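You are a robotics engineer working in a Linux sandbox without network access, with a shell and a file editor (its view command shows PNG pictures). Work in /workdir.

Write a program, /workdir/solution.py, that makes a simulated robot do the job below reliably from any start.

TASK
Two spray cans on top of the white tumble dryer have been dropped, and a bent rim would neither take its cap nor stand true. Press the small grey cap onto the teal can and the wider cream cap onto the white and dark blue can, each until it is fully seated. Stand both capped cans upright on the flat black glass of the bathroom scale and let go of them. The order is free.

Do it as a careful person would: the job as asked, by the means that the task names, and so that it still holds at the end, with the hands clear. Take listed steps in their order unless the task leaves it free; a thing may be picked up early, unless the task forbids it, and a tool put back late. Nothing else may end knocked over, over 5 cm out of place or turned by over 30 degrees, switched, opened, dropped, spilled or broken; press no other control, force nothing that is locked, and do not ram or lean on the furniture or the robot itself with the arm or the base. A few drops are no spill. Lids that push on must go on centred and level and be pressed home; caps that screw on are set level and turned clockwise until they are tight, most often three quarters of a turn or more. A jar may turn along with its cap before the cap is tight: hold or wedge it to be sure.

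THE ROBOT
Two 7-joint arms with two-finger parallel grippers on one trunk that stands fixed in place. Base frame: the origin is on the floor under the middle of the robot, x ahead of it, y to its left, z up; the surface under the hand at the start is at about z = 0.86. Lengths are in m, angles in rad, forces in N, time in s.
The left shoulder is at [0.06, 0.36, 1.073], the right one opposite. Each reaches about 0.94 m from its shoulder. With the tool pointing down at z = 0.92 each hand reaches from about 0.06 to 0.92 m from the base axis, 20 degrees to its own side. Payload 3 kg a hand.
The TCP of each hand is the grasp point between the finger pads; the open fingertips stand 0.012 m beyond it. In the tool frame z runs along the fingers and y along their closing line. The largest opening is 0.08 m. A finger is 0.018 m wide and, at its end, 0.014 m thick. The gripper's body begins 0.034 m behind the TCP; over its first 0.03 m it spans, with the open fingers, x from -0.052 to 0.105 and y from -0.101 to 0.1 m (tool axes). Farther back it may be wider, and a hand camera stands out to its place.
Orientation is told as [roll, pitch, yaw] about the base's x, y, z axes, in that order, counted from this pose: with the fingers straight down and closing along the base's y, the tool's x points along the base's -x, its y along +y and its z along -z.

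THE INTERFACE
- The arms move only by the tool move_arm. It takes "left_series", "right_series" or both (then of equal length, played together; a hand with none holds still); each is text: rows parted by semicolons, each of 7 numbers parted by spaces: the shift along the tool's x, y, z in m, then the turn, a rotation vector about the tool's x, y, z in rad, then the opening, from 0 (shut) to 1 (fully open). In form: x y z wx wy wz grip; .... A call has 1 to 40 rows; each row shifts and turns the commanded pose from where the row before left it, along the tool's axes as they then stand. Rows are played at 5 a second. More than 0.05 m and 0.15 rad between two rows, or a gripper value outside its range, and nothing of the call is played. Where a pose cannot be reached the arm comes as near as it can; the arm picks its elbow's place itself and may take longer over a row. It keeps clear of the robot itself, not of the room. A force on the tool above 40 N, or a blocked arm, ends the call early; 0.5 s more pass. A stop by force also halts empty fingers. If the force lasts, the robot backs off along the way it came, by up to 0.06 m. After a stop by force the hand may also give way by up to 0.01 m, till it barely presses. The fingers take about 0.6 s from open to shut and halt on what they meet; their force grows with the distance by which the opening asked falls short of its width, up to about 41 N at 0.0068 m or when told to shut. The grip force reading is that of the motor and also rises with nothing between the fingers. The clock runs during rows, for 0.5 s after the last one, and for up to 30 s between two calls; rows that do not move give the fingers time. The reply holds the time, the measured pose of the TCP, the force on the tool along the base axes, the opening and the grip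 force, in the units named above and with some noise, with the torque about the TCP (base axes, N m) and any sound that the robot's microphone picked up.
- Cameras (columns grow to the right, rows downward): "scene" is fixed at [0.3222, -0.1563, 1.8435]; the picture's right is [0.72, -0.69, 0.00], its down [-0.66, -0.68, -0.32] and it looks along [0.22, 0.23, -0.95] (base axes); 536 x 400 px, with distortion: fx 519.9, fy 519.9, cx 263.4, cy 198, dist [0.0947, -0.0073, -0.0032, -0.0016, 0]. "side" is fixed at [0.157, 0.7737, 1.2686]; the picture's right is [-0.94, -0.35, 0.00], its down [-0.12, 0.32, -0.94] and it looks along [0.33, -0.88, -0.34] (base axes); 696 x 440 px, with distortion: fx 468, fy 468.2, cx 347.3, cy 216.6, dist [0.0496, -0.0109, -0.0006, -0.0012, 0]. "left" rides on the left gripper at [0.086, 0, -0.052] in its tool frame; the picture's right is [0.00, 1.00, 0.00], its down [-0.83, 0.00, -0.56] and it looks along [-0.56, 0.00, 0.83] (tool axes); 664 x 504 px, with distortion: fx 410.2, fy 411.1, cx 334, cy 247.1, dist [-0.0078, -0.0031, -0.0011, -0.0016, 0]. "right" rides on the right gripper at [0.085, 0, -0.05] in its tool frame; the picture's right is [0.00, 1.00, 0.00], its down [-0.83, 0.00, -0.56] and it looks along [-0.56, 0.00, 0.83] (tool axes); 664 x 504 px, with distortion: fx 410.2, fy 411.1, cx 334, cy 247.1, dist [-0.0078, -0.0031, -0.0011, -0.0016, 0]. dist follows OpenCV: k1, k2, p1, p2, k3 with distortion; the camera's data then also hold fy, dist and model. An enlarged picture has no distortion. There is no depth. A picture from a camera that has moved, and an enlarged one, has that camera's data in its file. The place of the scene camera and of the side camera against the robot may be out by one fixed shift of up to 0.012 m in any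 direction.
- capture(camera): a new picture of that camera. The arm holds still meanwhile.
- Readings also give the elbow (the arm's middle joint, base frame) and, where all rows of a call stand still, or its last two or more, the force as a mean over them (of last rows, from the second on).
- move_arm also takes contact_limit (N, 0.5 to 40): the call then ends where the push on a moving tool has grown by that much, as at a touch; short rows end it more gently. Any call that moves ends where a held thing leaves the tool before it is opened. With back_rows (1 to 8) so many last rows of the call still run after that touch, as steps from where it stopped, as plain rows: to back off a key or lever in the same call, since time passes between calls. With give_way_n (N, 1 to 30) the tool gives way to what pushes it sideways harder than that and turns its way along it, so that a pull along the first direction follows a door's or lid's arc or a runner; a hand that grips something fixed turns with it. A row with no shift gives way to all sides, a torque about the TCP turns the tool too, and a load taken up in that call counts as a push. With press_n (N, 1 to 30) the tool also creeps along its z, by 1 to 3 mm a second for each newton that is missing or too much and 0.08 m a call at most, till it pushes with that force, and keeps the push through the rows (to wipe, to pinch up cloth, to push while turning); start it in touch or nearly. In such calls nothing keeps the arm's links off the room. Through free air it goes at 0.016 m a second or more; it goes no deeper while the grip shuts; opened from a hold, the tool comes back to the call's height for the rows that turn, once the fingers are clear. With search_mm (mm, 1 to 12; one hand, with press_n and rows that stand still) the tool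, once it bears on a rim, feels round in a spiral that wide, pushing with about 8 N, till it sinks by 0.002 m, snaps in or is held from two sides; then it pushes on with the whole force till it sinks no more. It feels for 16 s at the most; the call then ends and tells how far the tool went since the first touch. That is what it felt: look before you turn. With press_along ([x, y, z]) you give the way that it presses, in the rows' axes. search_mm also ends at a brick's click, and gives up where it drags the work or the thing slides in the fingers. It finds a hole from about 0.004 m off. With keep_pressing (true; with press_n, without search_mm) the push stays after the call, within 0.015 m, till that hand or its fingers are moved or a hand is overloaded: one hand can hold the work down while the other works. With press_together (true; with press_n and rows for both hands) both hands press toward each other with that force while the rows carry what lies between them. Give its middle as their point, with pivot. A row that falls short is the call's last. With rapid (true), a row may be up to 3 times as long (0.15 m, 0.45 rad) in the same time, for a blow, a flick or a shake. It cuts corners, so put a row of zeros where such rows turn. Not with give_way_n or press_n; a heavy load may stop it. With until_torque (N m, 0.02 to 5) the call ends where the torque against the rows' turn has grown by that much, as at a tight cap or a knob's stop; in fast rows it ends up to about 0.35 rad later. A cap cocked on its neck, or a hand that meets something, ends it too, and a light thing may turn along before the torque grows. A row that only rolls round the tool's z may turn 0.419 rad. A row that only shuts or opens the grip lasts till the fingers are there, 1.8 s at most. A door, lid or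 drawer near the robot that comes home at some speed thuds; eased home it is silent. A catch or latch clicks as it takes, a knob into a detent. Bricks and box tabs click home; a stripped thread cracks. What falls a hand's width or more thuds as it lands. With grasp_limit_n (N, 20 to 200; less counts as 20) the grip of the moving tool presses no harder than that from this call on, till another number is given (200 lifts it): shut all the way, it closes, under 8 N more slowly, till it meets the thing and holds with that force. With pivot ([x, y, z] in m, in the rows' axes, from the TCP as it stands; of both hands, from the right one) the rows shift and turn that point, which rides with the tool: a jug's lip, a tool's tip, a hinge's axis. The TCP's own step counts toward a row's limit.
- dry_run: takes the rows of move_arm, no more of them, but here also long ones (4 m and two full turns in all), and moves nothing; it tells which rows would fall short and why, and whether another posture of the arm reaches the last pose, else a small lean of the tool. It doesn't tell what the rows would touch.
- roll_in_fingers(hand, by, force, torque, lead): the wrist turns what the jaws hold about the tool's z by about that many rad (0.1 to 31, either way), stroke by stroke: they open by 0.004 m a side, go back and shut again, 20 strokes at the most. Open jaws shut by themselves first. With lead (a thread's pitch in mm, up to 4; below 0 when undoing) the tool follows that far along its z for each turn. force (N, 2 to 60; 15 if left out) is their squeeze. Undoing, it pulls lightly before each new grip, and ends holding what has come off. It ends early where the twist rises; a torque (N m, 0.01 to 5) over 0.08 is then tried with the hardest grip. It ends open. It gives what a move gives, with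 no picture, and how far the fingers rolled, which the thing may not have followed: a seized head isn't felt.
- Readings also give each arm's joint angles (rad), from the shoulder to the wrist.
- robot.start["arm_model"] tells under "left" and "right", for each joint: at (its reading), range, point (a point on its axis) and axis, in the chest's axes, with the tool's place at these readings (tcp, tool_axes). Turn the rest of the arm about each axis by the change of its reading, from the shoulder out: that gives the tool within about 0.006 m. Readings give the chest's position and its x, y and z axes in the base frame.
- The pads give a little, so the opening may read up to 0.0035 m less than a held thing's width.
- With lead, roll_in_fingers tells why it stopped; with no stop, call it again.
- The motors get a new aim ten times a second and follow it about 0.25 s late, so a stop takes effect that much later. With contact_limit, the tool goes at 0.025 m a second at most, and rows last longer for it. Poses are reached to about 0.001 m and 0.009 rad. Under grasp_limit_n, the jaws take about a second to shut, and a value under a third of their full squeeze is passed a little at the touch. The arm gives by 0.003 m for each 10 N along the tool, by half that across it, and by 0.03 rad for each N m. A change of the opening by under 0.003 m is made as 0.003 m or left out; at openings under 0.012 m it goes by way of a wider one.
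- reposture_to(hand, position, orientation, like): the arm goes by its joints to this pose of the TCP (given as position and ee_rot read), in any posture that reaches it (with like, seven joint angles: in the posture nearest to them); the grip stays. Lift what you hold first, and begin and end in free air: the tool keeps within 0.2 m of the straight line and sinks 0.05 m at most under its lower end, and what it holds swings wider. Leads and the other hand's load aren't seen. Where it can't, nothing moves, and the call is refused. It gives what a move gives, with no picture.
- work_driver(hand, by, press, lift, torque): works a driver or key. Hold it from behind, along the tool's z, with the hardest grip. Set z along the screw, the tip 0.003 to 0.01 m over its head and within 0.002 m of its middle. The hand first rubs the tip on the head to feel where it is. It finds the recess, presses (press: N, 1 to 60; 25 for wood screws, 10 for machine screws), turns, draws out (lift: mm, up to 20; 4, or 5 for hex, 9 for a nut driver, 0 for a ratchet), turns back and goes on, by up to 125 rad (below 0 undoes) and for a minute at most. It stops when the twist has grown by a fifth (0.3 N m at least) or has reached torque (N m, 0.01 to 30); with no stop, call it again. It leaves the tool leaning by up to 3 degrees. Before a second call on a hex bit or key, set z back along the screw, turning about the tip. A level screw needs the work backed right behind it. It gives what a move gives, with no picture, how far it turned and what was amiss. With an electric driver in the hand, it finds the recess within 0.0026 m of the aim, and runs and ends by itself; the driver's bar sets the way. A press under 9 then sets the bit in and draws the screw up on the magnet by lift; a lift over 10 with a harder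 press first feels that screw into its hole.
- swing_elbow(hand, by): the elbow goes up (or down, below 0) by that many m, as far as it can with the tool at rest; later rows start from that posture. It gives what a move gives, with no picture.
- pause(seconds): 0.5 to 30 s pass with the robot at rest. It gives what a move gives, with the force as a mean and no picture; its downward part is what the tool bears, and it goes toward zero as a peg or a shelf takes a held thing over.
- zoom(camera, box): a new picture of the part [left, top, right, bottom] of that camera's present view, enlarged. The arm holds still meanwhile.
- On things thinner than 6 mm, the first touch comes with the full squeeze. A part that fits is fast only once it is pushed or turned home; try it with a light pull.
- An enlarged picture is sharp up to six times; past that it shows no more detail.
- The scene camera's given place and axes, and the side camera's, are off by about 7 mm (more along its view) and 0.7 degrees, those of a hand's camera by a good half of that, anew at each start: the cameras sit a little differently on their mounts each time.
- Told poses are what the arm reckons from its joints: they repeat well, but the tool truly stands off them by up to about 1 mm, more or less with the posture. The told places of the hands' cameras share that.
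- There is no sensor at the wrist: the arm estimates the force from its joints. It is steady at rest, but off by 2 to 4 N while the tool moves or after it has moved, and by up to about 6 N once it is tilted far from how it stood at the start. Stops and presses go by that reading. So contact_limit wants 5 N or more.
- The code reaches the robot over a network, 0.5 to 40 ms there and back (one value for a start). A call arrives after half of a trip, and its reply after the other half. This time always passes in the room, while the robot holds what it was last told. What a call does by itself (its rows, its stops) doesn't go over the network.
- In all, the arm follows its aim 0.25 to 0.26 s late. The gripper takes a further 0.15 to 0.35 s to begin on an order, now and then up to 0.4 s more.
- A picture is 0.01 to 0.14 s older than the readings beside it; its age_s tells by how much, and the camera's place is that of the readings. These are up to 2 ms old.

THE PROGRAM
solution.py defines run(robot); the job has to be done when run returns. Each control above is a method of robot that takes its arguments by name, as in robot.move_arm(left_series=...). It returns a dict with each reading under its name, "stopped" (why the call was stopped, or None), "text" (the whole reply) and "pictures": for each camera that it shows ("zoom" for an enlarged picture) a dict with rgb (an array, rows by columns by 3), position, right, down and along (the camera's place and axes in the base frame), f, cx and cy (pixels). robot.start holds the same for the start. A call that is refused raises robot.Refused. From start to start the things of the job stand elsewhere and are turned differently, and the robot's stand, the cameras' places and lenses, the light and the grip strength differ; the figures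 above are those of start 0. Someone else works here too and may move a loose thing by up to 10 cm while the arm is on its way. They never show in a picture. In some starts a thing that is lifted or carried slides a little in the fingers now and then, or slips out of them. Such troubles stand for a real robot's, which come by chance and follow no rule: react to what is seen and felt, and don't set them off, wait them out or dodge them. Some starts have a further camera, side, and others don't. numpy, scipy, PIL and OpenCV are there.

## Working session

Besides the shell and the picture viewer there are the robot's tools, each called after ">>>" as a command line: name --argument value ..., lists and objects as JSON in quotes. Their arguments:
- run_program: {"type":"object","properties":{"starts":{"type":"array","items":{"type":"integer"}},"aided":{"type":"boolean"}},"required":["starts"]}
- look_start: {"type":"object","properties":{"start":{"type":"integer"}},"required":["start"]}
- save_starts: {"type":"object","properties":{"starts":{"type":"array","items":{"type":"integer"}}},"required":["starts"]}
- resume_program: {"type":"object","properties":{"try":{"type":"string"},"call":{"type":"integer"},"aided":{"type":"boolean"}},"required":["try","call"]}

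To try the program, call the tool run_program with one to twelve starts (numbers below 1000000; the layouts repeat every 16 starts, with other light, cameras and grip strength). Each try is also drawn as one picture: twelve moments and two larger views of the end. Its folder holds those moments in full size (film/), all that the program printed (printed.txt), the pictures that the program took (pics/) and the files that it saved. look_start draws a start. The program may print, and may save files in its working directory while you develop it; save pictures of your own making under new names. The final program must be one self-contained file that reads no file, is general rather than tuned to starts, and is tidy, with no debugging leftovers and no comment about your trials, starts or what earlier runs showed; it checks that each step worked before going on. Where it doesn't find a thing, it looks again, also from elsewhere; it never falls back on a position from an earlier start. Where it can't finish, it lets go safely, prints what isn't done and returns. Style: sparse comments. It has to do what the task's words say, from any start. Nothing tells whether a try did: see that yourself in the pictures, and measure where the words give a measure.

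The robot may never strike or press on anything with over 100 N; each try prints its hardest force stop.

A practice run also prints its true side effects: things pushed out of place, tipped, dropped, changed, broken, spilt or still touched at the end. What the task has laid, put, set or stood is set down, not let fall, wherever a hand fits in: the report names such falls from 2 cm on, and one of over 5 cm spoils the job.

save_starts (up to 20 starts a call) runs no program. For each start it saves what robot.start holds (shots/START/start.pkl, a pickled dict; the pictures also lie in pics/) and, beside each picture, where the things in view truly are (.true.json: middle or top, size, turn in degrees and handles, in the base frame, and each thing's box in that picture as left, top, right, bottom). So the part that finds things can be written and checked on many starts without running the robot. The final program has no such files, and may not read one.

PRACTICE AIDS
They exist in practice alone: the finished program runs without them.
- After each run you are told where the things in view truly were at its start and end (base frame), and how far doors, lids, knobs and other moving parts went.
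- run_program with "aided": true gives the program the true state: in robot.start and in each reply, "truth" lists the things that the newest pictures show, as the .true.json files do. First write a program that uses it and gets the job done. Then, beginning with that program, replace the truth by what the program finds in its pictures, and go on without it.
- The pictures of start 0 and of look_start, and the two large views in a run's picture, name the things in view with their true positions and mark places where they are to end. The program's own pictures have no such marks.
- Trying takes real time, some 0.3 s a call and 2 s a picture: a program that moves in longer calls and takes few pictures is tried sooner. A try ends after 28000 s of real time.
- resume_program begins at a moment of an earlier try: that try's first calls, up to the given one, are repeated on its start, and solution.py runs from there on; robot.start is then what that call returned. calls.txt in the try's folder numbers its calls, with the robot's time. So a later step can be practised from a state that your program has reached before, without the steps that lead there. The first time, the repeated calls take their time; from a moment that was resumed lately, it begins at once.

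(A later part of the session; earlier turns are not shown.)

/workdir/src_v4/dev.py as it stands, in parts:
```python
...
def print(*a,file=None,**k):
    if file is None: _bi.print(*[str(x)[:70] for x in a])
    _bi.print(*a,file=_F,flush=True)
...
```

>>> run_program --starts '[1024,1025,1026,1027,1028,1029,1030,1031,1032,1033,1034,1035]' --aided false

```text
start 1024: the program ran to its end; ended at 168 s after 106 calls; force stops 0; side effects: none; picture: runs/033_start1024/film.png
truly, at the start (base frame, m): air freshener bottle middle [0.508, -0.017, 0.94], turned 97.0 degrees; bathroom scale pan top [0.526, 0.24, 0.874], turned 90.0 degrees; air freshener can middle [0.761, -0.134, 0.947], turned -110.0 degrees; air freshener nozzle middle [0.508, -0.017, 1.041], slid to -0.0 (shut 0.0, open 0.004); bathroom scale middle [0.544, 0.24, 0.862], turned 90.0 degrees; air freshener cap middle [0.42, -0.12, 0.87], turned 90.0 degrees; softener bottle middle [0.755, 0.221, 1.526], turned -98.0 degrees; soap flakes jar middle [0.756, -0.281, 1.47], turned -85.0 degrees; softener bottle middle [0.757, 0.13, 1.526], turned -96.0 degrees; lid middle [0.644, 0.01, 0.876], turned 90.0 degrees; wash booster bottle middle [0.762, -0.179, 1.516], turned -88.0 degrees; hand wash bottle middle [0.758, -0.072, 1.495], turned -82.0 degrees; citric acid jar middle [0.756, -0.401, 1.47], turned -93.0 degrees
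truly, at the end (base frame, m): air freshener bottle middle [0.467, 0.163, 0.964], turned 97.0 degrees; bathroom scale pan top [0.526, 0.24, 0.874], turned 90.0 degrees; air freshener can middle [0.576, 0.162, 0.971], turned -112.0 degrees; ironing press lid middle [0.672, -0.6, 1.165], turned to 61.7 degrees (shut 0.0, open 62.0); laundry tongs middle [0.311, -0.424, 0.875], turned 90.0 degrees
truly, parts that move: air freshener nozzle slides from 0 (shut) to 4 (open) mm: -0 at the start, -0 to -0 on the way, -0 at the end; ironing press lid turns from 0 (shut) to 62 (open) degrees: 61.7 at the start, 61.7 to 61.7 on the way, 61.7 at the end; tumble dryer power button slides from 0 (shut) to 2 (open) mm: -0 at the start, -0 to -0 on the way, -0 at the end; tumble dryer program dial turns from 0 (shut) to 315 (open) degrees: -0 at the start, -0 to -0 on the way, -0 at the end; tumble dryer start button slides from 0 (shut) to 2 (open) mm: -0 at the start, -0 to -0 on the way, -0 at the end; tumble dryer water tank slides from 0 (shut) to 200 (open) mm: 0 at the start, 0 to 0 on the way, 0 at the end

start 1025: the program ran to its end; ended at 171 s after 106 calls; force stops 0; side effects: none; picture: runs/033_start1025/film.png
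truly, at the start (base frame, m): air freshener bottle middle [0.588, -0.058, 0.94], turned 83.0 degrees; bathroom scale pan top [0.587, 0.24, 0.874], turned 90.0 degrees; air freshener can middle [0.681, -0.111, 0.947], turned 58.0 degrees; air freshener nozzle middle [0.588, -0.058, 1.041], slid to -0.0 (shut 0.0, open 0.004); bathroom scale middle [0.605, 0.24, 0.862], turned 90.0 degrees; air freshener cap middle [0.52, -0.12, 0.87], turned 90.0 degrees; ironing press lid middle [0.772, -0.6, 1.165], turned to 61.7 degrees (shut 0.0, open 62.0); lid middle [0.705, 0.01, 0.876], turned 90.0 degrees; tumble dryer water tank middle [0.468, 0.298, 0.768], slid to 0.0 (shut 0.0, open 0.2)
truly, at the end (base frame, m): air freshener bottle middle [0.638, 0.239, 0.964], turned 95.0 degrees; bathroom scale pan top [0.587, 0.24, 0.874], turned 90.0 degrees; air freshener can middle [0.584, 0.159, 0.971], turned 66.0 degrees; laundry tongs middle [0.41, -0.424, 0.875], turned 90.0 degrees
truly, parts that move: air freshener nozzle slides from 0 (shut) to 4 (open) mm: -0 at the start, -0 to -0 on the way, -0 at the end; ironing press lid turns from 0 (shut) to 62 (open) degrees: 61.7 at the start, 61.7 to 61.7 on the way, 61.7 at the end; tumble dryer water tank slides from 0 (shut) to 200 (open) mm: 0 at the start, 0 to 0 on the way, 0 at the end; tumble dryer start button slides from 0 (shut) to 2 (open) mm: -0 at the start, -0 to -0 on the way, -0 at the end; tumble dryer power button slides from 0 (shut) to 2 (open) mm: -0 at the start, -0 to -0 on the way, -0 at the end; tumble dryer program dial turns from 0 (shut) to 315 (open) degrees: -0 at the start, -0 to -0 on the way, -0 at the end

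start 1026: the program ran to its end; ended at 163 s after 103 calls; force stops 0; side effects: none; picture: runs/033_start1026/film.png
truly, at the start (base frame, m): air freshener bottle middle [0.612, 0.013, 0.94], turned 150.0 degrees; bathroom scale pan top [0.575, 0.24, 0.874], turned 90.0 degrees; air freshener can middle [0.73, -0.116, 0.947], turned 63.0 degrees; air freshener nozzle middle [0.612, 0.013, 1.041], slid to -0.0 (shut 0.0, open 0.004); bathroom scale middle [0.593, 0.24, 0.862], turned 90.0 degrees; lid middle [0.693, 0.01, 0.876], turned 90.0 degrees; air freshener cap middle [0.47, -0.12, 0.87], turned 90.0 degrees; ironing press lid middle [0.722, -0.6, 1.165], turned to 61.7 degrees (shut 0.0, open 62.0)
truly, at the end (base frame, m): air freshener bottle middle [0.518, 0.161, 0.964], turned 143.0 degrees; bathroom scale pan top [0.575, 0.24, 0.874], turned 90.0 degrees; air freshener can middle [0.626, 0.161, 0.971], turned 70.0 degrees; laundry tongs middle [0.361, -0.424, 0.875], turned 90.0 degrees
truly, parts that move: air freshener nozzle slides from 0 (shut) to 4 (open) mm: -0 at the start, -0 to -0 on the way, -0 at the end; ironing press lid turns from 0 (shut) to 62 (open) degrees: 61.7 at the start, 61.7 to 61.7 on the way, 61.7 at the end; tumble dryer start button slides from 0 (shut) to 2 (open) mm: -0 at the start, -0 to -0 on the way, -0 at the end; tumble dryer power button slides from 0 (shut) to 2 (open) mm: -0 at the start, -0 to -0 on the way, -0 at the end; tumble dryer program dial turns from 0 (shut) to 315 (open) degrees: -0 at the start, -0 to -0 on the way, -0 at the end; tumble dryer water tank slides from 0 (shut) to 200 (open) mm: 0 at the start, 0 to 0 on the way, 0 at the end

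start 1027: the program ran to its end; ended at 217 s after 126 calls; force stops 0; side effects: none; picture: runs/033_start1027/film.png
truly, at the start (base frame, m): air freshener bottle middle [0.524, 0.022, 0.94], turned -79.0 degrees; bathroom scale pan top [0.741, 0.24, 0.874], turned 90.0 degrees; air freshener can middle [0.769, -0.12, 0.947], turned 18.0 degrees; air freshener nozzle middle [0.524, 0.022, 1.041], slid to -0.0 (shut 0.0, open 0.004); air freshener cap middle [0.47, -0.12, 0.87], turned 90.0 degrees; bathroom scale middle [0.759, 0.24, 0.862], turned 90.0 degrees; tumble dryer water tank middle [0.418, 0.299, 0.768], slid to 0.0 (shut 0.0, open 0.2); softener bottle middle [0.805, 0.221, 1.526], turned -98.0 degrees; ironing press lid middle [0.722, -0.6, 1.165], turned to 61.7 degrees (shut 0.0, open 62.0)
truly, at the end (base frame, m): air freshener bottle middle [0.682, 0.319, 0.964], turned -47.0 degrees; bathroom scale pan top [0.741, 0.24, 0.874], turned 90.0 degrees; air freshener can middle [0.682, 0.158, 0.971], turned 18.0 degrees; laundry tongs middle [0.361, -0.424, 0.875], turned 90.0 degrees
truly, parts that move: air freshener nozzle slides from 0 (shut) to 4 (open) mm: -0 at the start, -0 to -0 on the way, -0 at the end; tumble dryer water tank slides from 0 (shut) to 200 (open) mm: 0 at the start, 0 to 0 on the way, 0 at the end; ironing press lid turns from 0 (shut) to 62 (open) degrees: 61.7 at the start, 61.7 to 61.7 on the way, 61.7 at the end; tumble dryer start button slides from 0 (shut) to 2 (open) mm: -0 at the start, -0 to -0 on the way, -0 at the end; tumble dryer power button slides from 0 (shut) to 2 (open) mm: -0 at the start, -0 to -0 on the way, -0 at the end; tumble dryer program dial turns from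 0 (shut) to 315 (open) degrees: -0 at the start, -0 to -0 on the way, -0 at the end
Setback: the blue can slid in the fingers

start 1028: the program ran to its end; ended at 329 s after 201 calls; force stops 1, the hardest at 40 N; side effects: none; picture: runs/033_start1028/film.png
truly, at the start (base frame, m): air freshener bottle middle [0.633, -0.048, 0.94], turned -23.0 degrees; bathroom scale pan top [0.593, 0.24, 0.874], turned 90.0 degrees; air freshener can middle [0.778, -0.119, 0.947], turned 37.0 degrees; air freshener nozzle middle [0.633, -0.048, 1.041], slid to -0.0 (shut 0.0, open 0.004); ironing press lid middle [0.772, -0.6, 1.165], turned to 61.7 degrees (shut 0.0, open 62.0); linen napkin middle [0.696, -0.596, 0.971], its own corners [[0.811, -0.725, 0.971], [0.82, -0.491, 0.972], [0.598, -0.476, 0.971], [0.588, -0.711, 0.972]], 100% lying open; bathroom scale middle [0.611, 0.24, 0.862], turned 90.0 degrees; air freshener cap middle [0.52, -0.12, 0.87], turned 90.0 degrees; laundry tongs middle [0.41, -0.424, 0.875], turned 90.0 degrees; ironing press middle [0.73, -0.6, 0.945], turned -90.0 degrees; lid middle [0.711, 0.01, 0.876], turned 90.0 degrees
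truly, at the end (base frame, m): air freshener bottle middle [0.536, 0.157, 0.964], turned -99.0 degrees; bathroom scale pan top [0.593, 0.24, 0.874], turned 90.0 degrees; air freshener can middle [0.647, 0.156, 0.971], turned 45.0 degrees; laundry tongs middle [0.41, -0.424, 0.875], turned 90.0 degrees
truly, parts that move: air freshener nozzle slides from 0 (shut) to 4 (open) mm: -0 at the start, -0 to -0 on the way, -0 at the end; ironing press lid turns from 0 (shut) to 62 (open) degrees: 61.7 at the start, 61.7 to 61.7 on the way, 61.7 at the end; tumble dryer start button slides from 0 (shut) to 2 (open) mm: -0 at the start, -0 to -0 on the way, -0 at the end; tumble dryer power button slides from 0 (shut) to 2 (open) mm: -0 at the start, -0 to -0 on the way, -0 at the end; tumble dryer program dial turns from 0 (shut) to 315 (open) degrees: -0 at the start, -0 to -0 on the way, -0 at the end; tumble dryer water tank slides from 0 (shut) to 200 (open) mm: 0 at the start, 0 to 0 on the way, 0 at the end
Setback: the teal can is not where it was
Setback: the teal can is not where it was
Setback: the teal can is not where it was
Setback: the teal can is not where it was
Setback: stopped in row 4 (right hand): the force on the tool passed its limit at 40 N (the readings are from after the stop); the commanded pose is now the measured one
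Setback: the cream cap has moved
Setback: the teal can slid in the fingers

start 1029: the program ran to its end; ended at 186 s after 107 calls; force stops 0; side effects: none; picture: runs/033_start1029/film.png
truly, at the start (base frame, m): air freshener bottle middle [0.489, 0.133, 0.94], turned 104.0 degrees; bathroom scale pan top [0.758, 0.24, 0.874], turned 90.0 degrees; air freshener can middle [0.761, -0.141, 0.947], turned 77.0 degrees; air freshener nozzle middle [0.489, 0.133, 1.041], slid to -0.0 (shut 0.0, open 0.004); soap flakes jar middle [0.805, -0.281, 1.47], turned -85.0 degrees; air freshener cap middle [0.47, -0.12, 0.87], turned 90.0 degrees; wash booster bottle middle [0.812, -0.179, 1.516], turned -88.0 degrees; hand wash bottle middle [0.808, -0.073, 1.495], turned -82.0 degrees
truly, at the end (base frame, m): air freshener bottle middle [0.703, 0.319, 0.964], turned 113.0 degrees; bathroom scale pan top [0.758, 0.24, 0.874], turned 90.0 degrees; air freshener can middle [0.704, 0.159, 0.971], turned 84.0 degrees; laundry tongs middle [0.36, -0.424, 0.875], turned 90.0 degrees
truly, parts that move: air freshener nozzle slides from 0 (shut) to 4 (open) mm: -0 at the start, -0 to -0 on the way, -0 at the end; tumble dryer start button slides from 0 (shut) to 2 (open) mm: -0 at the start, -0 to -0 on the way, -0 at the end; tumble dryer power button slides from 0 (shut) to 2 (open) mm: -0 at the start, -0 to -0 on the way, -0 at the end; tumble dryer program dial turns from 0 (shut) to 315 (open) degrees: -0 at the start, -0 to -0 on the way, -0 at the end; tumble dryer water tank slides from 0 (shut) to 200 (open) mm: 0 at the start, 0 to 0 on the way, 0 at the end

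start 1030: the program ran to its end; ended at 174 s after 107 calls; force stops 0; side effects: none; picture: runs/033_start1030/film.png
truly, at the start (base frame, m): air freshener bottle middle [0.564, -0.139, 0.94], turned -87.0 degrees; bathroom scale pan top [0.649, 0.24, 0.874], turned 90.0 degrees; air freshener can middle [0.844, -0.096, 0.947], turned 122.0 degrees; air freshener nozzle middle [0.564, -0.139, 1.041], slid to -0.0 (shut 0.0, open 0.004); bathroom scale middle [0.667, 0.24, 0.862], turned 90.0 degrees; softener bottle middle [0.807, 0.13, 1.526], turned -96.0 degrees; lid middle [0.767, 0.01, 0.876], turned 90.0 degrees; air freshener cap middle [0.47, -0.12, 0.87], turned 90.0 degrees; white vinegar bottle middle [0.811, 0.03, 1.526], turned -96.0 degrees; hand wash bottle middle [0.808, -0.072, 1.495], turned -82.0 degrees
truly, at the end (base frame, m): air freshener bottle middle [0.587, 0.157, 0.964], turned -82.0 degrees; bathroom scale pan top [0.649, 0.24, 0.874], turned 90.0 degrees; air freshener can middle [0.696, 0.158, 0.971], turned 127.0 degrees; laundry tongs middle [0.361, -0.424, 0.875], turned 90.0 degrees
truly, parts that move: air freshener nozzle slides from 0 (shut) to 4 (open) mm: -0 at the start, -0 to -0 on the way, -0 at the end; tumble dryer power button slides from 0 (shut) to 2 (open) mm: -0 at the start, -0 to -0 on the way, -0 at the end; tumble dryer water tank slides from 0 (shut) to 200 (open) mm: 0 at the start, 0 to 0 on the way, 0 at the end; tumble dryer start button slides from 0 (shut) to 2 (open) mm: -0 at the start, -0 to -0 on the way, -0 at the end; tumble dryer program dial turns from 0 (shut) to 315 (open) degrees: -0 at the start, -0 to -0 on the way, -0 at the end

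start 1031: the program ran to its end; ended at 164 s after 103 calls; force stops 0; side effects: none; picture: runs/033_start1031/film.png
truly, at the start (base frame, m): air freshener bottle middle [0.561, 0.068, 0.94], turned 16.0 degrees; bathroom scale pan top [0.658, 0.29, 0.874], turned 90.0 degrees; air freshener can middle [0.587, -0.043, 0.947], turned -166.0 degrees; soap flakes jar middle [0.805, -0.231, 1.47], turned -85.0 degrees; air freshener nozzle middle [0.561, 0.068, 1.041], slid to -0.0 (shut 0.0, open 0.004); citric acid jar middle [0.806, -0.351, 1.47], turned -93.0 degrees; wash booster bottle middle [0.812, -0.129, 1.516], turned -88.0 degrees; hand wash bottle middle [0.808, -0.022, 1.495], turned -82.0 degrees; ironing press lid middle [0.722, -0.55, 1.165], turned to 61.7 degrees (shut 0.0, open 62.0); white vinegar bottle middle [0.811, 0.08, 1.526], turned -96.0 degrees; bathroom scale middle [0.676, 0.29, 0.862], turned 90.0 degrees; air freshener cap middle [0.47, -0.07, 0.87], turned 90.0 degrees; linen napkin middle [0.646, -0.546, 0.971], its own corners [[0.761, -0.674, 0.971], [0.77, -0.441, 0.972], [0.548, -0.426, 0.971], [0.538, -0.661, 0.972]], 100% lying open
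truly, at the end (base frame, m): air freshener bottle middle [0.6, 0.209, 0.964], turned 15.0 degrees; bathroom scale pan top [0.658, 0.29, 0.874], turned 90.0 degrees; air freshener can middle [0.709, 0.208, 0.971], turned -156.0 degrees; laundry tongs middle [0.361, -0.374, 0.875], turned 90.0 degrees; ironing press lid middle [0.722, -0.55, 1.165], turned to 61.7 degrees (shut 0.0, open 62.0)
truly, parts that move: air freshener nozzle slides from 0 (shut) to 4 (open) mm: -0 at the start, -0 to -0 on the way, -0 at the end; ironing press lid turns from 0 (shut) to 62 (open) degrees: 61.7 at the start, 61.7 to 61.7 on the way, 61.7 at the end; tumble dryer start button slides from 0 (shut) to 2 (open) mm: -0 at the start, -0 to -0 on the way, -0 at the end; tumble dryer power button slides from 0 (shut) to 2 (open) mm: -0 at the start, -0 to -0 on the way, -0 at the end; tumble dryer program dial turns from 0 (shut) to 315 (open) degrees: -0 at the start, -0 to -0 on the way, -0 at the end; tumble dryer water tank slides from 0 (shut) to 200 (open) mm: 0 at the start, 0 to 0 on the way, 0 at the end

start 1032: the program ran to its end; ended at 193 s after 122 calls; force stops 0; side effects: none; picture: runs/033_start1032/film.png
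truly, at the start (base frame, m): air freshener bottle middle [0.42, 0.128, 0.94], turned 155.0 degrees; bathroom scale pan top [0.612, 0.282, 0.874], turned 90.0 degrees; air freshener can middle [0.598, -0.105, 0.947], turned 111.0 degrees; air freshener nozzle middle [0.42, 0.128, 1.041], slid to -0.0 (shut 0.0, open 0.004); bathroom scale middle [0.63, 0.282, 0.862], turned 90.0 degrees; air freshener cap middle [0.47, -0.12, 0.87], turned 90.0 degrees; hand wash bottle middle [0.808, -0.073, 1.495], turned -82.0 degrees; lid middle [0.73, 0.052, 0.876], turned 90.0 degrees; ironing press lid middle [0.722, -0.6, 1.165], turned to 61.7 degrees (shut 0.0, open 62.0); tumble dryer water tank middle [0.418, 0.298, 0.768], slid to 0.0 (shut 0.0, open 0.2); softener bottle middle [0.805, 0.221, 1.526], turned -98.0 degrees; white vinegar bottle middle [0.811, 0.03, 1.526], turned -96.0 degrees
truly, at the end (base frame, m): air freshener bottle middle [0.551, 0.201, 0.964], turned 171.0 degrees; bathroom scale pan top [0.612, 0.282, 0.874], turned 90.0 degrees; air freshener can middle [0.662, 0.2, 0.971], turned 122.0 degrees; laundry tongs middle [0.36, -0.424, 0.875], turned 90.0 degrees
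truly, parts that move: air freshener nozzle slides from 0 (shut) to 4 (open) mm: -0 at the start, -0 to -0 on the way, -0 at the end; ironing press lid turns from 0 (shut) to 62 (open) degrees: 61.7 at the start, 61.7 to 61.7 on the way, 61.7 at the end; tumble dryer water tank slides from 0 (shut) to 200 (open) mm: 0 at the start, 0 to 0 on the way, 0 at the end; tumble dryer program dial turns from 0 (shut) to 315 (open) degrees: -0 at the start, -0 to -0 on the way, -0 at the end; tumble dryer power button slides from 0 (shut) to 2 (open) mm: -0 at the start, -0 to -0 on the way, -0 at the end; tumble dryer start button slides from 0 (shut) to 2 (open) mm: -0 at the start, -0 to -0 on the way, -0 at the end

start 1033: the program ran to its end; ended at 165 s after 105 calls; force stops 0; side effects: none; picture: runs/033_start1033/film.png
truly, at the start (base frame, m): air freshener bottle middle [0.529, -0.118, 0.94], turned 63.0 degrees; bathroom scale pan top [0.524, 0.24, 0.874], turned 90.0 degrees; air freshener can middle [0.518, 0.034, 0.947], turned 110.0 degrees; air freshener nozzle middle [0.529, -0.118, 1.041], slid to -0.0 (shut 0.0, open 0.004); air freshener cap middle [0.42, -0.12, 0.87], turned 90.0 degrees; bathroom scale middle [0.542, 0.24, 0.862], turned 90.0 degrees; laundry tongs middle [0.311, -0.424, 0.875], turned 90.0 degrees; lid middle [0.642, 0.01, 0.876], turned 90.0 degrees; ironing press lid middle [0.672, -0.6, 1.165], turned to 61.7 degrees (shut 0.0, open 62.0)
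truly, at the end (base frame, m): air freshener bottle middle [0.467, 0.164, 0.964], turned 73.0 degrees; bathroom scale pan top [0.524, 0.24, 0.874], turned 90.0 degrees; air freshener can middle [0.576, 0.163, 0.971], turned 110.0 degrees; ironing press lid middle [0.672, -0.6, 1.165], turned to 61.7 degrees (shut 0.0, open 62.0); laundry tongs middle [0.311, -0.424, 0.875], turned 90.0 degrees
truly, parts that move: air freshener nozzle slides from 0 (shut) to 4 (open) mm: -0 at the start, -0 to -0 on the way, -0 at the end; ironing press lid turns from 0 (shut) to 62 (open) degrees: 61.7 at the start, 61.7 to 61.7 on the way, 61.7 at the end; tumble dryer start button slides from 0 (shut) to 2 (open) mm: -0 at the start, -0 to -0 on the way, -0 at the end; tumble dryer power button slides from 0 (shut) to 2 (open) mm: -0 at the start, -0 to -0 on the way, -0 at the end; tumble dryer program dial turns from 0 (shut) to 315 (open) degrees: -0 at the start, -0 to -0 on the way, -0 at the end; tumble dryer water tank slides from 0 (shut) to 200 (open) mm: 0 at the start, 0 to 0 on the way, 0 at the end

start 1034: the program ran to its end; ended at 169 s after 105 calls; force stops 0; side effects: none; picture: runs/033_start1034/film.png
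truly, at the start (base frame, m): air freshener bottle middle [0.456, 0.129, 0.94], turned 48.0 degrees; bathroom scale pan top [0.562, 0.334, 0.874], turned 90.0 degrees; air freshener can middle [0.799, -0.08, 0.947], turned 5.0 degrees; air freshener nozzle middle [0.456, 0.129, 1.041], slid to -0.0 (shut 0.0, open 0.004); air freshener cap middle [0.42, -0.07, 0.87], turned 90.0 degrees; bathroom scale middle [0.58, 0.334, 0.862], turned 90.0 degrees; soap flakes jar middle [0.755, -0.231, 1.47], turned -85.0 degrees; lid middle [0.68, 0.104, 0.876], turned 90.0 degrees; ironing press lid middle [0.672, -0.55, 1.165], turned to 61.7 degrees (shut 0.0, open 62.0); citric acid jar middle [0.756, -0.351, 1.47], turned -93.0 degrees
truly, at the end (base frame, m): air freshener bottle middle [0.501, 0.253, 0.964], turned 49.0 degrees; bathroom scale pan top [0.562, 0.334, 0.874], turned 90.0 degrees; air freshener can middle [0.608, 0.252, 0.971], turned 17.0 degrees; ironing press lid middle [0.672, -0.55, 1.165], turned to 61.7 degrees (shut 0.0, open 62.0); air freshener cap middle [0.501, 0.253, 1.067], turned 88.0 degrees; air freshener nozzle middle [0.501, 0.253, 1.065], slid to -0.0 (shut 0.0, open 0.004); laundry tongs middle [0.311, -0.374, 0.875], turned 90.0 degrees; linen napkin middle [0.596, -0.546, 0.971], its own corners [[0.711, -0.674, 0.971], [0.72, -0.441, 0.972], [0.498, -0.426, 0.971], [0.488, -0.661, 0.972]], 100% lying open
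truly, parts that move: air freshener nozzle slides from 0 (shut) to 4 (open) mm: -0 at the start, -0 to -0 on the way, -0 at the end; ironing press lid turns from 0 (shut) to 62 (open) degrees: 61.7 at the start, 61.7 to 61.7 on the way, 61.7 at the end; tumble dryer program dial turns from 0 (shut) to 315 (open) degrees: -0 at the start, -0 to -0 on the way, -0 at the end; tumble dryer water tank slides from 0 (shut) to 200 (open) mm: 0 at the start, 0 to 0 on the way, 0 at the end; tumble dryer power button slides from 0 (shut) to 2 (open) mm: -0 at the start, -0 to -0 on the way, -0 at the end; tumble dryer start button slides from 0 (shut) to 2 (open) mm: -0 at the start, -0 to -0 on the way, -0 at the end

start 1035: the program ran to its end; ended at 179 s after 110 calls; force stops 0; side effects: none; picture: runs/033_start1035/film.png
truly, at the start (base frame, m): air freshener bottle middle [0.604, -0.024, 0.94], turned -69.0 degrees; bathroom scale pan top [0.743, 0.29, 0.874], turned 90.0 degrees; air freshener can middle [0.708, -0.005, 0.947], turned 92.0 degrees; air freshener nozzle middle [0.604, -0.024, 1.041], slid to -0.0 (shut 0.0, open 0.004); soap flakes jar middle [0.805, -0.231, 1.47], turned -85.0 degrees; wash booster bottle middle [0.812, -0.129, 1.516], turned -88.0 degrees; hand wash bottle middle [0.808, -0.022, 1.495], turned -82.0 degrees; bathroom scale middle [0.761, 0.29, 0.862], turned 90.0 degrees; air freshener cap middle [0.47, -0.07, 0.87], turned 90.0 degrees; softener bottle middle [0.807, 0.18, 1.526], turned -96.0 degrees; softener bottle middle [0.805, 0.271, 1.526], turned -98.0 degrees; white vinegar bottle middle [0.811, 0.08, 1.526], turned -96.0 degrees
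truly, at the end (base frame, m): air freshener bottle middle [0.688, 0.365, 0.964], turned -33.0 degrees; bathroom scale pan top [0.743, 0.29, 0.874], turned 90.0 degrees; air freshener can middle [0.686, 0.204, 0.971], turned 108.0 degrees; laundry tongs middle [0.361, -0.374, 0.875], turned 90.0 degrees; ironing press lid middle [0.722, -0.55, 1.165], turned to 61.7 degrees (shut 0.0, open 62.0)
truly, parts that move: air freshener nozzle slides from 0 (shut) to 4 (open) mm: -0 at the start, -0 to -0 on the way, -0 at the end; ironing press lid turns from 0 (shut) to 62 (open) degrees: 61.7 at the start, 61.7 to 61.7 on the way, 61.7 at the end; tumble dryer start button slides from 0 (shut) to 2 (open) mm: -0 at the start, -0 to -0 on the way, -0 at the end; tumble dryer power button slides from 0 (shut) to 2 (open) mm: -0 at the start, -0 to -0 on the way, -0 at the end; tumble dryer program dial turns from 0 (shut) to 315 (open) degrees: -0 at the start, -0 to -0 on the way, -0 at the end; tumble dryer water tank slides from 0 (shut) to 200 (open) mm: 0 at the start, 0 to 0 on the way, 0 at the end
```

View /workdir/runs/033_start1028/film.png

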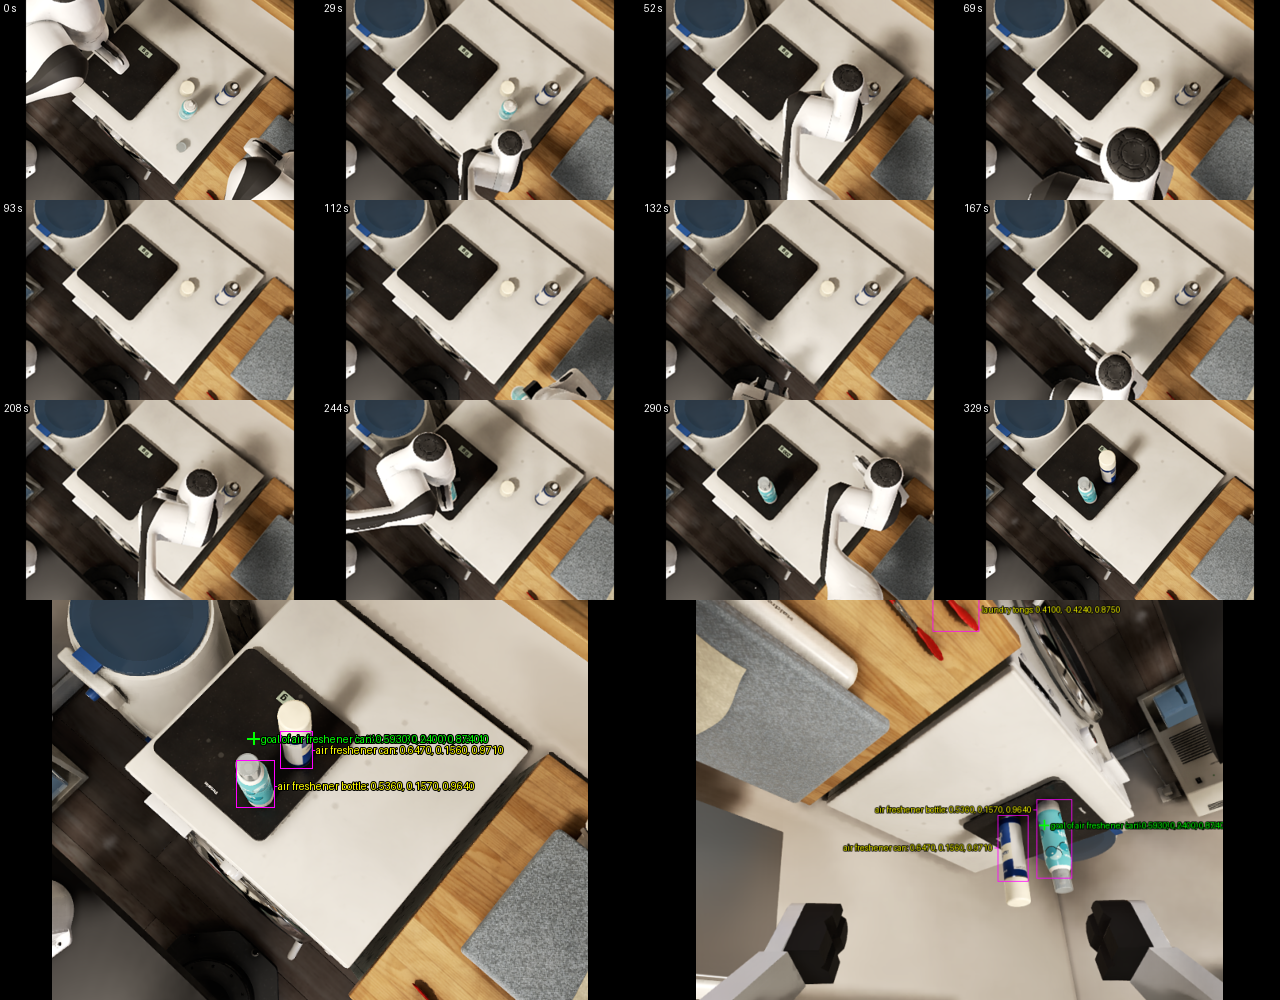

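```bash
cd /workdir && awk '{printf "%s:%s:%s ", $1,$2,substr($4,1,4)}' runs/033_start1028/calls.txt; echo; ls runs/033_start1028/pics/*.png | xargs -n1 basename | tr '\n' ' '; cat mont.py; cat rp.py | head -50
```

```text
1:4.2:move 2:8.0:move 3:9.5:paus 4:9.5:capt 5:9.5:capt 6:21.9:move 7:21.9:capt 8:22.0:capt 9:24.3:move 10:24.3:capt 11:24.4:capt 12:26.1:move 13:28.6:move 14:30.2:move 15:31.9:move 16:36.4:move 17:36.4:capt 18:36.5:capt 19:38.2:move 20:39.5:move 21:44.4:move 22:44.4:capt 23:46.0:move 24:47.8:move 25:47.8:capt 26:49.3:move 27:52.0:move 28:53.6:move 29:55.1:move 30:56.6:move 31:58.3:move 32:58.4:capt 33:58.5:capt 34:60.1:paus 35:64.2:move 36:64.2:capt 37:64.2:capt 38:69.2:move 39:69.2:capt 40:69.2:capt 41:73.1:move 42:79.6:move 43:79.6:capt 44:79.7:capt 45:82.6:move 46:82.6:capt 47:82.7:capt 48:85.8:paus 49:87.6:move 50:92.8:move 51:92.8:capt 52:92.8:capt 53:94.2:zoom 54:94.3:zoom 55:97.9:move 56:97.9:capt 57:98.0:capt 58:102.4:move 59:105.3:move 60:105.3:capt 61:105.4:capt 62:109.7:move 63:112.4:move 64:112.4:capt 65:112.5:capt 66:116.4:move 67:124.1:move 68:124.1:capt 69:124.2:capt 70:126.9:move 71:126.9:capt 72:127.0:capt 73:130.3:paus 74:132.0:move 75:138.7:move 76:138.7:capt 77:138.7:capt 78:145.8:move 79:145.8:capt 80:145.9:capt 81:148.5:move 82:148.5:capt 83:148.6:capt 84:151.6:paus 85:153.3:move 86:158.6:move 87:158.6:capt 88:158.6:capt 89:164.2:move 90:164.2:capt 91:164.3:capt 92:165.8:move 93:167.3:paus 94:169.0:move 95:172.2:move 96:172.2:capt 97:172.2:capt 98:180.7:move 99:180.7:capt 100:180.8:capt 101:182.9:paus 102:184.6:move 103:189.5:move 104:189.5:capt 105:189.5:capt 106:195.2:move 107:195.2:capt 108:195.3:capt 109:196.8:move 110:199.3:move 111:201.1:move 112:202.9:move 113:202.9:capt 114:205.3:move 115:205.3:capt 116:207.7:move 117:207.8:capt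 118:209.7:paus 119:209.7:capt 120:211.7:move 121:213.0:move 122:214.7:move 123:218.8:move 124:218.8:capt 125:218.8:capt 126:225.9:move 127:225.9:capt 128:226.0:capt 129:227.6:move 130:230.1:move 131:231.6:move 132:233.4:move 133:233.4:capt 134:235.9:move 135:235.9:capt 136:238.4:move 137:238.4:capt 138:240.8:move 139:240.9:capt 140:243.3:move 141:243.4:capt 142:243.9:capt 143:244.0:capt 144:248.1:move 145:249.2:move 146:250.9:move 147:250.9:capt 148:251.0:capt 149:255.4:move 150:260.0:move 151:260.0:capt 152:260.1:capt 153:262.4:move 154:262.4:capt 155:262.5:capt 156:264.3:move 157:266.8:move 158:268.5:move 159:270.2:move 160:274.4:move 161:274.4:capt 162:274.5:capt 163:276.6:move 164:277.9:move 165:284.1:move 166:285.6:move 167:287.1:move 168:288.6:move 169:290.2:move 170:291.9:move 171:291.9:capt 172:292.0:capt 173:295.3:move 174:295.3:capt 175:295.4:capt 176:297.0:move 177:299.5:move 178:301.1:move 179:302.9:move 180:302.9:capt 181:305.4:move 182:305.4:capt 183:307.7:move 184:307.8:capt 185:310.1:move 186:310.1:capt 187:312.5:move 188:312.5:capt 189:314.8:move 190:314.8:capt 191:315.2:capt 192:315.3:capt 193:319.6:move 194:320.7:move 195:322.4:move 196:322.4:capt 197:322.5:capt 198:324.3:paus 199:329.1:move 200:329.1:capt 201:329.1:capt 
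000_left.png 000_right.png 000_scene.png 000_side.png 005_right.png 006_left.png 009_right.png 010_left.png 012_right.png 013_left.png 021_right.png 022_left.png 027_right.png 030_right.png 039_right.png 040_left.png 044_right.png 045_left.png 047_right.png 049_left.png 053_left.png 054_right.png 056_left.png 057_right.png 063_right.png 064_left.png 065_zoom.png 066_zoom.png 069_right.png 070_left.png 074_right.png 075_left.png 079_right.png 080_left.png 084_left.png 085_right.png 087_left.png 088_right.png 093_right.png 094_left.png 097_left.png 098_right.png 100_left.png 101_right.png 106_right.png 107_left.png 109_right.png 110_left.png 116_right.png 117_left.png 120_right.png 121_left.png 125_right.png 126_left.png 129_right.png 130_left.png 135_right.png 137_right.png 140_right.png 142_right.png 148_right.png 149_left.png 151_left.png 152_right.png 158_left.png 160_left.png 162_left.png 164_left.png 166_left.png 167_left.png 169_right.png 173_left.png 174_right.png 178_right.png 179_left.png 181_right.png 182_left.png 189_right.png 190_left.png 200_right.png 201_left.png 203_right.png 204_left.png 209_right.png 211_right.png 214_right.png 216_right.png 218_right.png 220_right.png 221_right.png 222_left.png 226_right.png 227_left.png 231_right.png 232_left.png import sys,cv2,numpy as np
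def mont(files,out,cols,w=500):
    ims=[]
    for f in files:
        im=cv2.imread(f)
        if im is None: im=np.zeros((300,400,3),np.uint8)
        h=int(w*0.76)
        s=min(w/im.shape[1],h/im.shape[0])
        im=cv2.resize(im,None,fx=s,fy=s,interpolation=cv2.INTER_AREA)
        c=np.zeros((h,w,3),np.uint8); c[:im.shape[0],:im.shape[1]]=im[:h,:w]
        cv2.putText(c,f[-34:],(3,14),0,0.45,(0,255,255),1)
        ims.append(c)
    while len(ims)%cols: ims.append(np.zeros_like(ims[0]))
    cv2.imwrite(out,np.vstack([np.hstack(ims[i:i+cols]) for i in range(0,len(ims),cols)]))
if __name__=='__main__':
    mont(sys.argv[4:],sys.argv[1],int(sys.argv[2]),int(sys.argv[3]))
from ld import *
from body import Body
from kin import Arm
_arms={}
class FB(Body):
    def __init__(s,e): s.reading=e['reading']; s.hand=e['hand']; s.hold=Hold(*e['hold']) if e['hold'] else None
class FR:
    def __init__(s,E): s.E={e['cam']:e for e in E}
    def capture(s,camera): return dict(pictures={camera:pic(s.E[camera])})
def eyes_for(st,E):
    e=E[0]; w=world_of(e); arms={h:Arm(st,h) for h in HANDS}
    y=Eyes(FR(E),FB(e),arms,w); y.mounts=e['mounts']; y.doubted=set(e.get('doubted',())); return y
def pairs(log,what):
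    for a,b in zip(log,log[1:]):
        if b['n']==a['n']+1 and a['kind']!='zoom' and b['kind']!='zoom' and a['cam']!=b['cam'] and a['tag']==b['tag'] and a['tag'].endswith(what) and a['mounts'] and a['dryer'] is not None: yield a,b
```

```bash
cd /workdir && P=runs/033_start1028/pics; python mont.py m.png 3 430 $P/021_right.png $P/027_right.png $P/030_right.png $P/039_right.png $P/044_right.png $P/057_right.png $P/056_left.png $P/109_right.png $P/116_right.png; cat > solution.py <<'E'
def run(robot):
    print("\n".join(l for l in robot.start["text"].split("\n") if not l.startswith(("left_", "chest", "right_joint", "right joints", "right_elbow"))))
E
```

```text
(no output)
```

View /workdir/m.png

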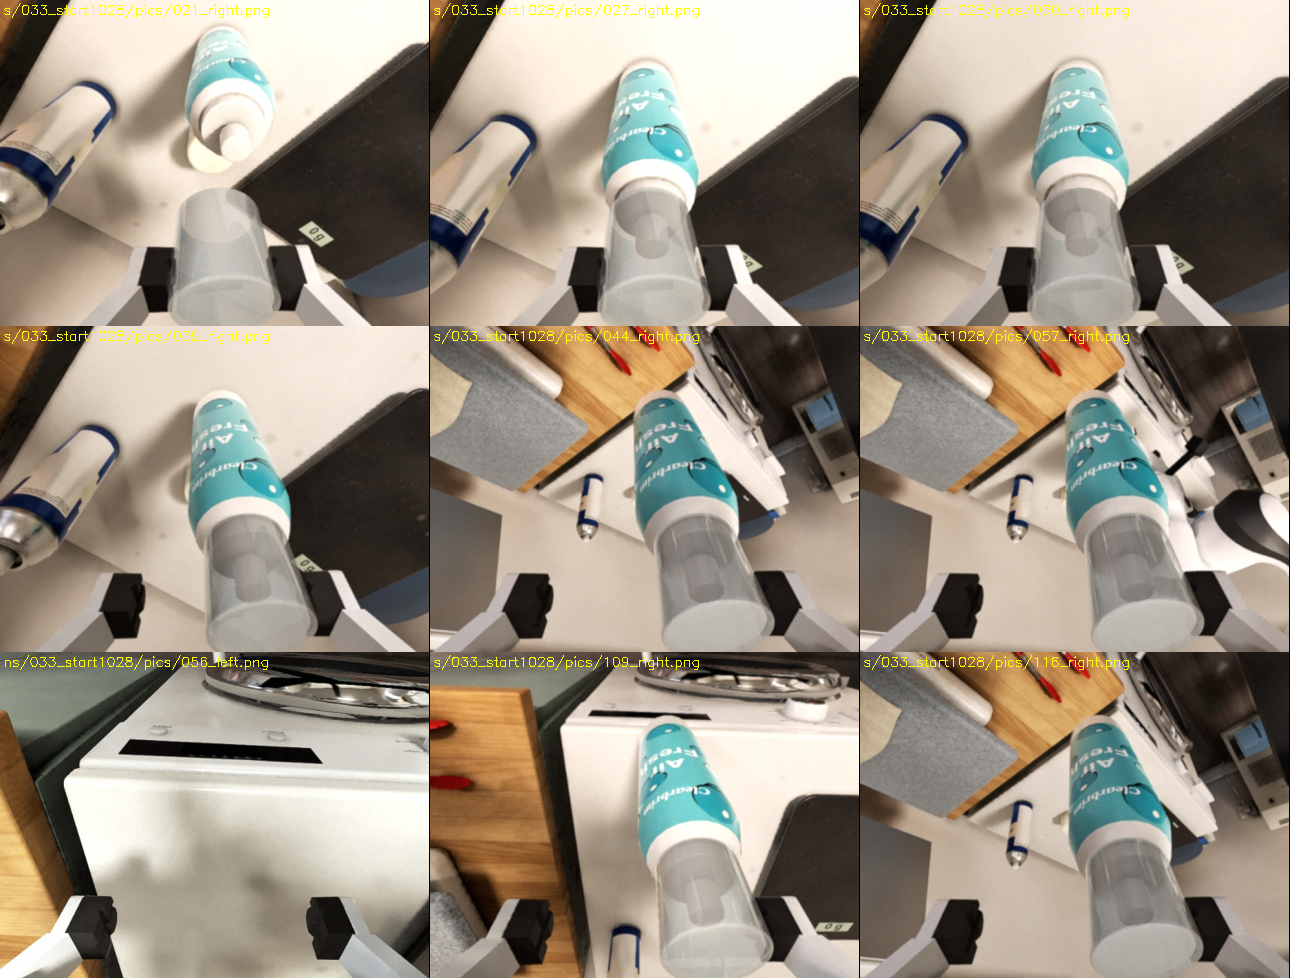

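>>> resume_program --try "033_start1028" --call 29

```text
start 1028: the program ran to its end; ended at 55 s after 0 calls; force stops 0; side effects: air freshener/cap is still touched; picture: runs/034_start1028/film.png
truly, at the start (base frame, m): air freshener bottle middle [0.633, -0.048, 0.94], turned -23.0 degrees; bathroom scale pan top [0.593, 0.24, 0.874], turned 90.0 degrees; air freshener can middle [0.778, -0.119, 0.947], turned 37.0 degrees; air freshener nozzle middle [0.633, -0.048, 1.041], slid to -0.0 (shut 0.0, open 0.004); ironing press lid middle [0.772, -0.6, 1.165], turned to 61.7 degrees (shut 0.0, open 62.0); linen napkin middle [0.696, -0.596, 0.971], its own corners [[0.811, -0.725, 0.971], [0.82, -0.491, 0.972], [0.598, -0.476, 0.971], [0.588, -0.711, 0.972]], 100% lying open; bathroom scale middle [0.611, 0.24, 0.862], turned 90.0 degrees; air freshener cap middle [0.52, -0.12, 0.87], turned 90.0 degrees; laundry tongs middle [0.41, -0.424, 0.875], turned 90.0 degrees; ironing press middle [0.73, -0.6, 0.945], turned -90.0 degrees; lid middle [0.711, 0.01, 0.876], turned 90.0 degrees
truly, at the end (base frame, m): air freshener bottle middle [0.633, -0.047, 0.94], turned -22.0 degrees; bathroom scale pan top [0.593, 0.24, 0.874], turned 90.0 degrees; air freshener can middle [0.778, -0.119, 0.947], turned 37.0 degrees; air freshener cap middle [0.633, -0.046, 1.043], turned 73.0 degrees; air freshener nozzle middle [0.633, -0.046, 1.041], slid to -0.0 (shut 0.0, open 0.004); lid middle [0.711, 0.01, 0.876], turned 90.0 degrees; bathroom scale middle [0.611, 0.24, 0.862], turned 90.0 degrees; tumble dryer power button middle [0.394, -0.04, 0.76], slid to -0.0 (shut 0.0, open 0.002); tumble dryer start button middle [0.394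, -0.145, 0.76], slid to -0.0 (shut 0.0, open 0.002); tumble dryer program dial middle [0.386, 0.115, 0.776], turned to -0.0 degrees (shut 0.0, open 315.0)
truly, parts that move: air freshener nozzle slides from 0 (shut) to 4 (open) mm: -0 at the start, -0 to -0 on the way, -0 at the end; ironing press lid turns from 0 (shut) to 62 (open) degrees: 61.7 at the start, 61.7 to 61.7 on the way, 61.7 at the end; tumble dryer start button slides from 0 (shut) to 2 (open) mm: -0 at the start, -0 to -0 on the way, -0 at the end; tumble dryer power button slides from 0 (shut) to 2 (open) mm: -0 at the start, -0 to -0 on the way, -0 at the end; tumble dryer program dial turns from 0 (shut) to 315 (open) degrees: -0 at the start, -0 to -0 on the way, -0 at the end; tumble dryer water tank slides from 0 (shut) to 200 (open) mm: 0 at the start, 0 to 0 on the way, 0 at the end
time_s: 55.1
right_position: [0.6325, -0.0454, 1.0542]
right_ee_rot: [0.0, -0.003, 0.772]
right_force: [-2.3, -1.4, 6.1]
right_mean force: [-2.09, -1.09, 5.64]
right_torque: [0.29, 0.22, 0.03]
right_finger_gap: 0.0368
right_grasp_force: 27.9
```

>>> resume_program --try "033_start1028" --call 30

```text
start 1028: the program ran to its end; ended at 57 s after 0 calls; force stops 0; side effects: air freshener/cap is still touched; picture: runs/035_start1028/film.png
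truly, at the start (base frame, m): air freshener bottle middle [0.633, -0.048, 0.94], turned -23.0 degrees; bathroom scale pan top [0.593, 0.24, 0.874], turned 90.0 degrees; air freshener can middle [0.778, -0.119, 0.947], turned 37.0 degrees; air freshener nozzle middle [0.633, -0.048, 1.041], slid to -0.0 (shut 0.0, open 0.004); ironing press lid middle [0.772, -0.6, 1.165], turned to 61.7 degrees (shut 0.0, open 62.0); linen napkin middle [0.696, -0.596, 0.971], its own corners [[0.811, -0.725, 0.971], [0.82, -0.491, 0.972], [0.598, -0.476, 0.971], [0.588, -0.711, 0.972]], 100% lying open; bathroom scale middle [0.611, 0.24, 0.862], turned 90.0 degrees; air freshener cap middle [0.52, -0.12, 0.87], turned 90.0 degrees; laundry tongs middle [0.41, -0.424, 0.875], turned 90.0 degrees; ironing press middle [0.73, -0.6, 0.945], turned -90.0 degrees; lid middle [0.711, 0.01, 0.876], turned 90.0 degrees
truly, at the end (base frame, m): air freshener bottle middle [0.627, -0.04, 0.941], turned -22.0 degrees; bathroom scale pan top [0.593, 0.24, 0.874], turned 90.0 degrees; air freshener can middle [0.778, -0.119, 0.947], turned 37.0 degrees; air freshener cap middle [0.624, -0.037, 1.044], turned 73.0 degrees; air freshener nozzle middle [0.624, -0.037, 1.042], slid to -0.0 (shut 0.0, open 0.004); lid middle [0.711, 0.01, 0.876], turned 90.0 degrees; bathroom scale middle [0.611, 0.24, 0.862], turned 90.0 degrees; tumble dryer power button middle [0.394, -0.04, 0.76], slid to -0.0 (shut 0.0, open 0.002); tumble dryer start button middle [0.394, -0.145, 0.76], slid to -0.0 (shut 0.0, open 0.002); tumble dryer program dial middle [0.386, 0.115, 0.776], turned to -0.0 degrees (shut 0.0, open 315.0)
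truly, parts that move: air freshener nozzle slides from 0 (shut) to 4 (open) mm: -0 at the start, -0 to -0 on the way, -0 at the end; ironing press lid turns from 0 (shut) to 62 (open) degrees: 61.7 at the start, 61.7 to 61.7 on the way, 61.7 at the end; tumble dryer power button slides from 0 (shut) to 2 (open) mm: -0 at the start, -0 to -0 on the way, -0 at the end; tumble dryer start button slides from 0 (shut) to 2 (open) mm: -0 at the start, -0 to -0 on the way, -0 at the end; tumble dryer program dial turns from 0 (shut) to 315 (open) degrees: -0 at the start, -0 to -0 on the way, -0 at the end
time_s: 56.6
right_position: [0.6323, -0.0454, 1.0545]
right_ee_rot: [0.004, -0.003, 0.772]
right_force: [-0.6, -1.8, -0.4]
right_mean force: [-0.73, -1.5, -0.32]
right_torque: [0.07, -0.03, -0.09]
right_finger_gap: 0.0619
right_grasp_force: 0.0
```

>>> resume_program --try "033_start1028" --call 31

```text
start 1028: the program ran to its end; ended at 58 s after 0 calls; force stops 0; side effects: air freshener/cap is still touched; picture: runs/036_start1028/film.png
truly, at the start (base frame, m): air freshener bottle middle [0.633, -0.048, 0.94], turned -23.0 degrees; bathroom scale pan top [0.593, 0.24, 0.874], turned 90.0 degrees; air freshener can middle [0.778, -0.119, 0.947], turned 37.0 degrees; air freshener nozzle middle [0.633, -0.048, 1.041], slid to -0.0 (shut 0.0, open 0.004); ironing press lid middle [0.772, -0.6, 1.165], turned to 61.7 degrees (shut 0.0, open 62.0); linen napkin middle [0.696, -0.596, 0.971], its own corners [[0.811, -0.725, 0.971], [0.82, -0.491, 0.972], [0.598, -0.476, 0.971], [0.588, -0.711, 0.972]], 100% lying open; bathroom scale middle [0.611, 0.24, 0.862], turned 90.0 degrees; air freshener cap middle [0.52, -0.12, 0.87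], turned 90.0 degrees; laundry tongs middle [0.41, -0.424, 0.875], turned 90.0 degrees; ironing press middle [0.73, -0.6, 0.945], turned -90.0 degrees; lid middle [0.711, 0.01, 0.876], turned 90.0 degrees
truly, at the end (base frame, m): air freshener bottle middle [0.628, -0.041, 0.991], turned -22.0 degrees; bathroom scale pan top [0.593, 0.24, 0.874], turned 90.0 degrees; air freshener can middle [0.778, -0.119, 0.947], turned 37.0 degrees; air freshener cap middle [0.624, -0.038, 1.094], turned 73.0 degrees; air freshener nozzle middle [0.624, -0.038, 1.092], slid to -0.0 (shut 0.0, open 0.004); lid middle [0.711, 0.01, 0.876], turned 90.0 degrees; bathroom scale middle [0.611, 0.24, 0.862], turned 90.0 degrees; tumble dryer power button middle [0.394, -0.04, 0.76], slid to -0.0 (shut 0.0, open 0.002); tumble dryer start button middle [0.394, -0.145, 0.76], slid to -0.0 (shut 0.0, open 0.002); tumble dryer program dial middle [0.386, 0.115, 0.776], turned to -0.0 degrees (shut 0.0, open 315.0); hand wash bottle middle [0.858, -0.073, 1.495], turned -82.0 degrees
truly, parts that move: air freshener nozzle slides from 0 (shut) to 4 (open) mm: -0 at the start, -0 to -0 on the way, -0 at the end; ironing press lid turns from 0 (shut) to 62 (open) degrees: 61.7 at the start, 61.7 to 61.7 on the way, 61.7 at the end; tumble dryer power button slides from 0 (shut) to 2 (open) mm: -0 at the start, -0 to -0 on the way, -0 at the end; tumble dryer start button slides from 0 (shut) to 2 (open) mm: -0 at the start, -0 to -0 on the way, -0 at the end; tumble dryer program dial turns from 0 (shut) to 315 (open) degrees: -0 at the start, -0 to -0 on the way, -0 at the end
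time_s: 58.3
right_position: [0.6321, -0.0465, 1.1054]
right_ee_rot: [-0.01, -0.002, 0.771]
right_force: [0.2, -0.3, -3.1]
right_torque: [0.01, -0.02, -0.02]
right_finger_gap: 0.0619
right_grasp_force: 0.0
```

```bash
cd /workdir && python - <<'E'
import cv2,numpy as np
P='runs/033_start1028/pics/'
ims=[]
for f in ['021_right','027_right','030_right','039_right','044_right','135_right']:
    im=cv2.imread(P+f+'.png')[260:504,220:540]
    im=cv2.resize(im,None,fx=1.4,fy=1.4,interpolation=cv2.INTER_CUBIC)
    cv2.putText(im,f,(3,14),0,0.5,(0,255,255),1); ims.append(im)
cv2.imwrite('m.png',np.vstack([np.hstack(ims[:3]),np.hstack(ims[3:])]))
E
```

```text
(no output)
```

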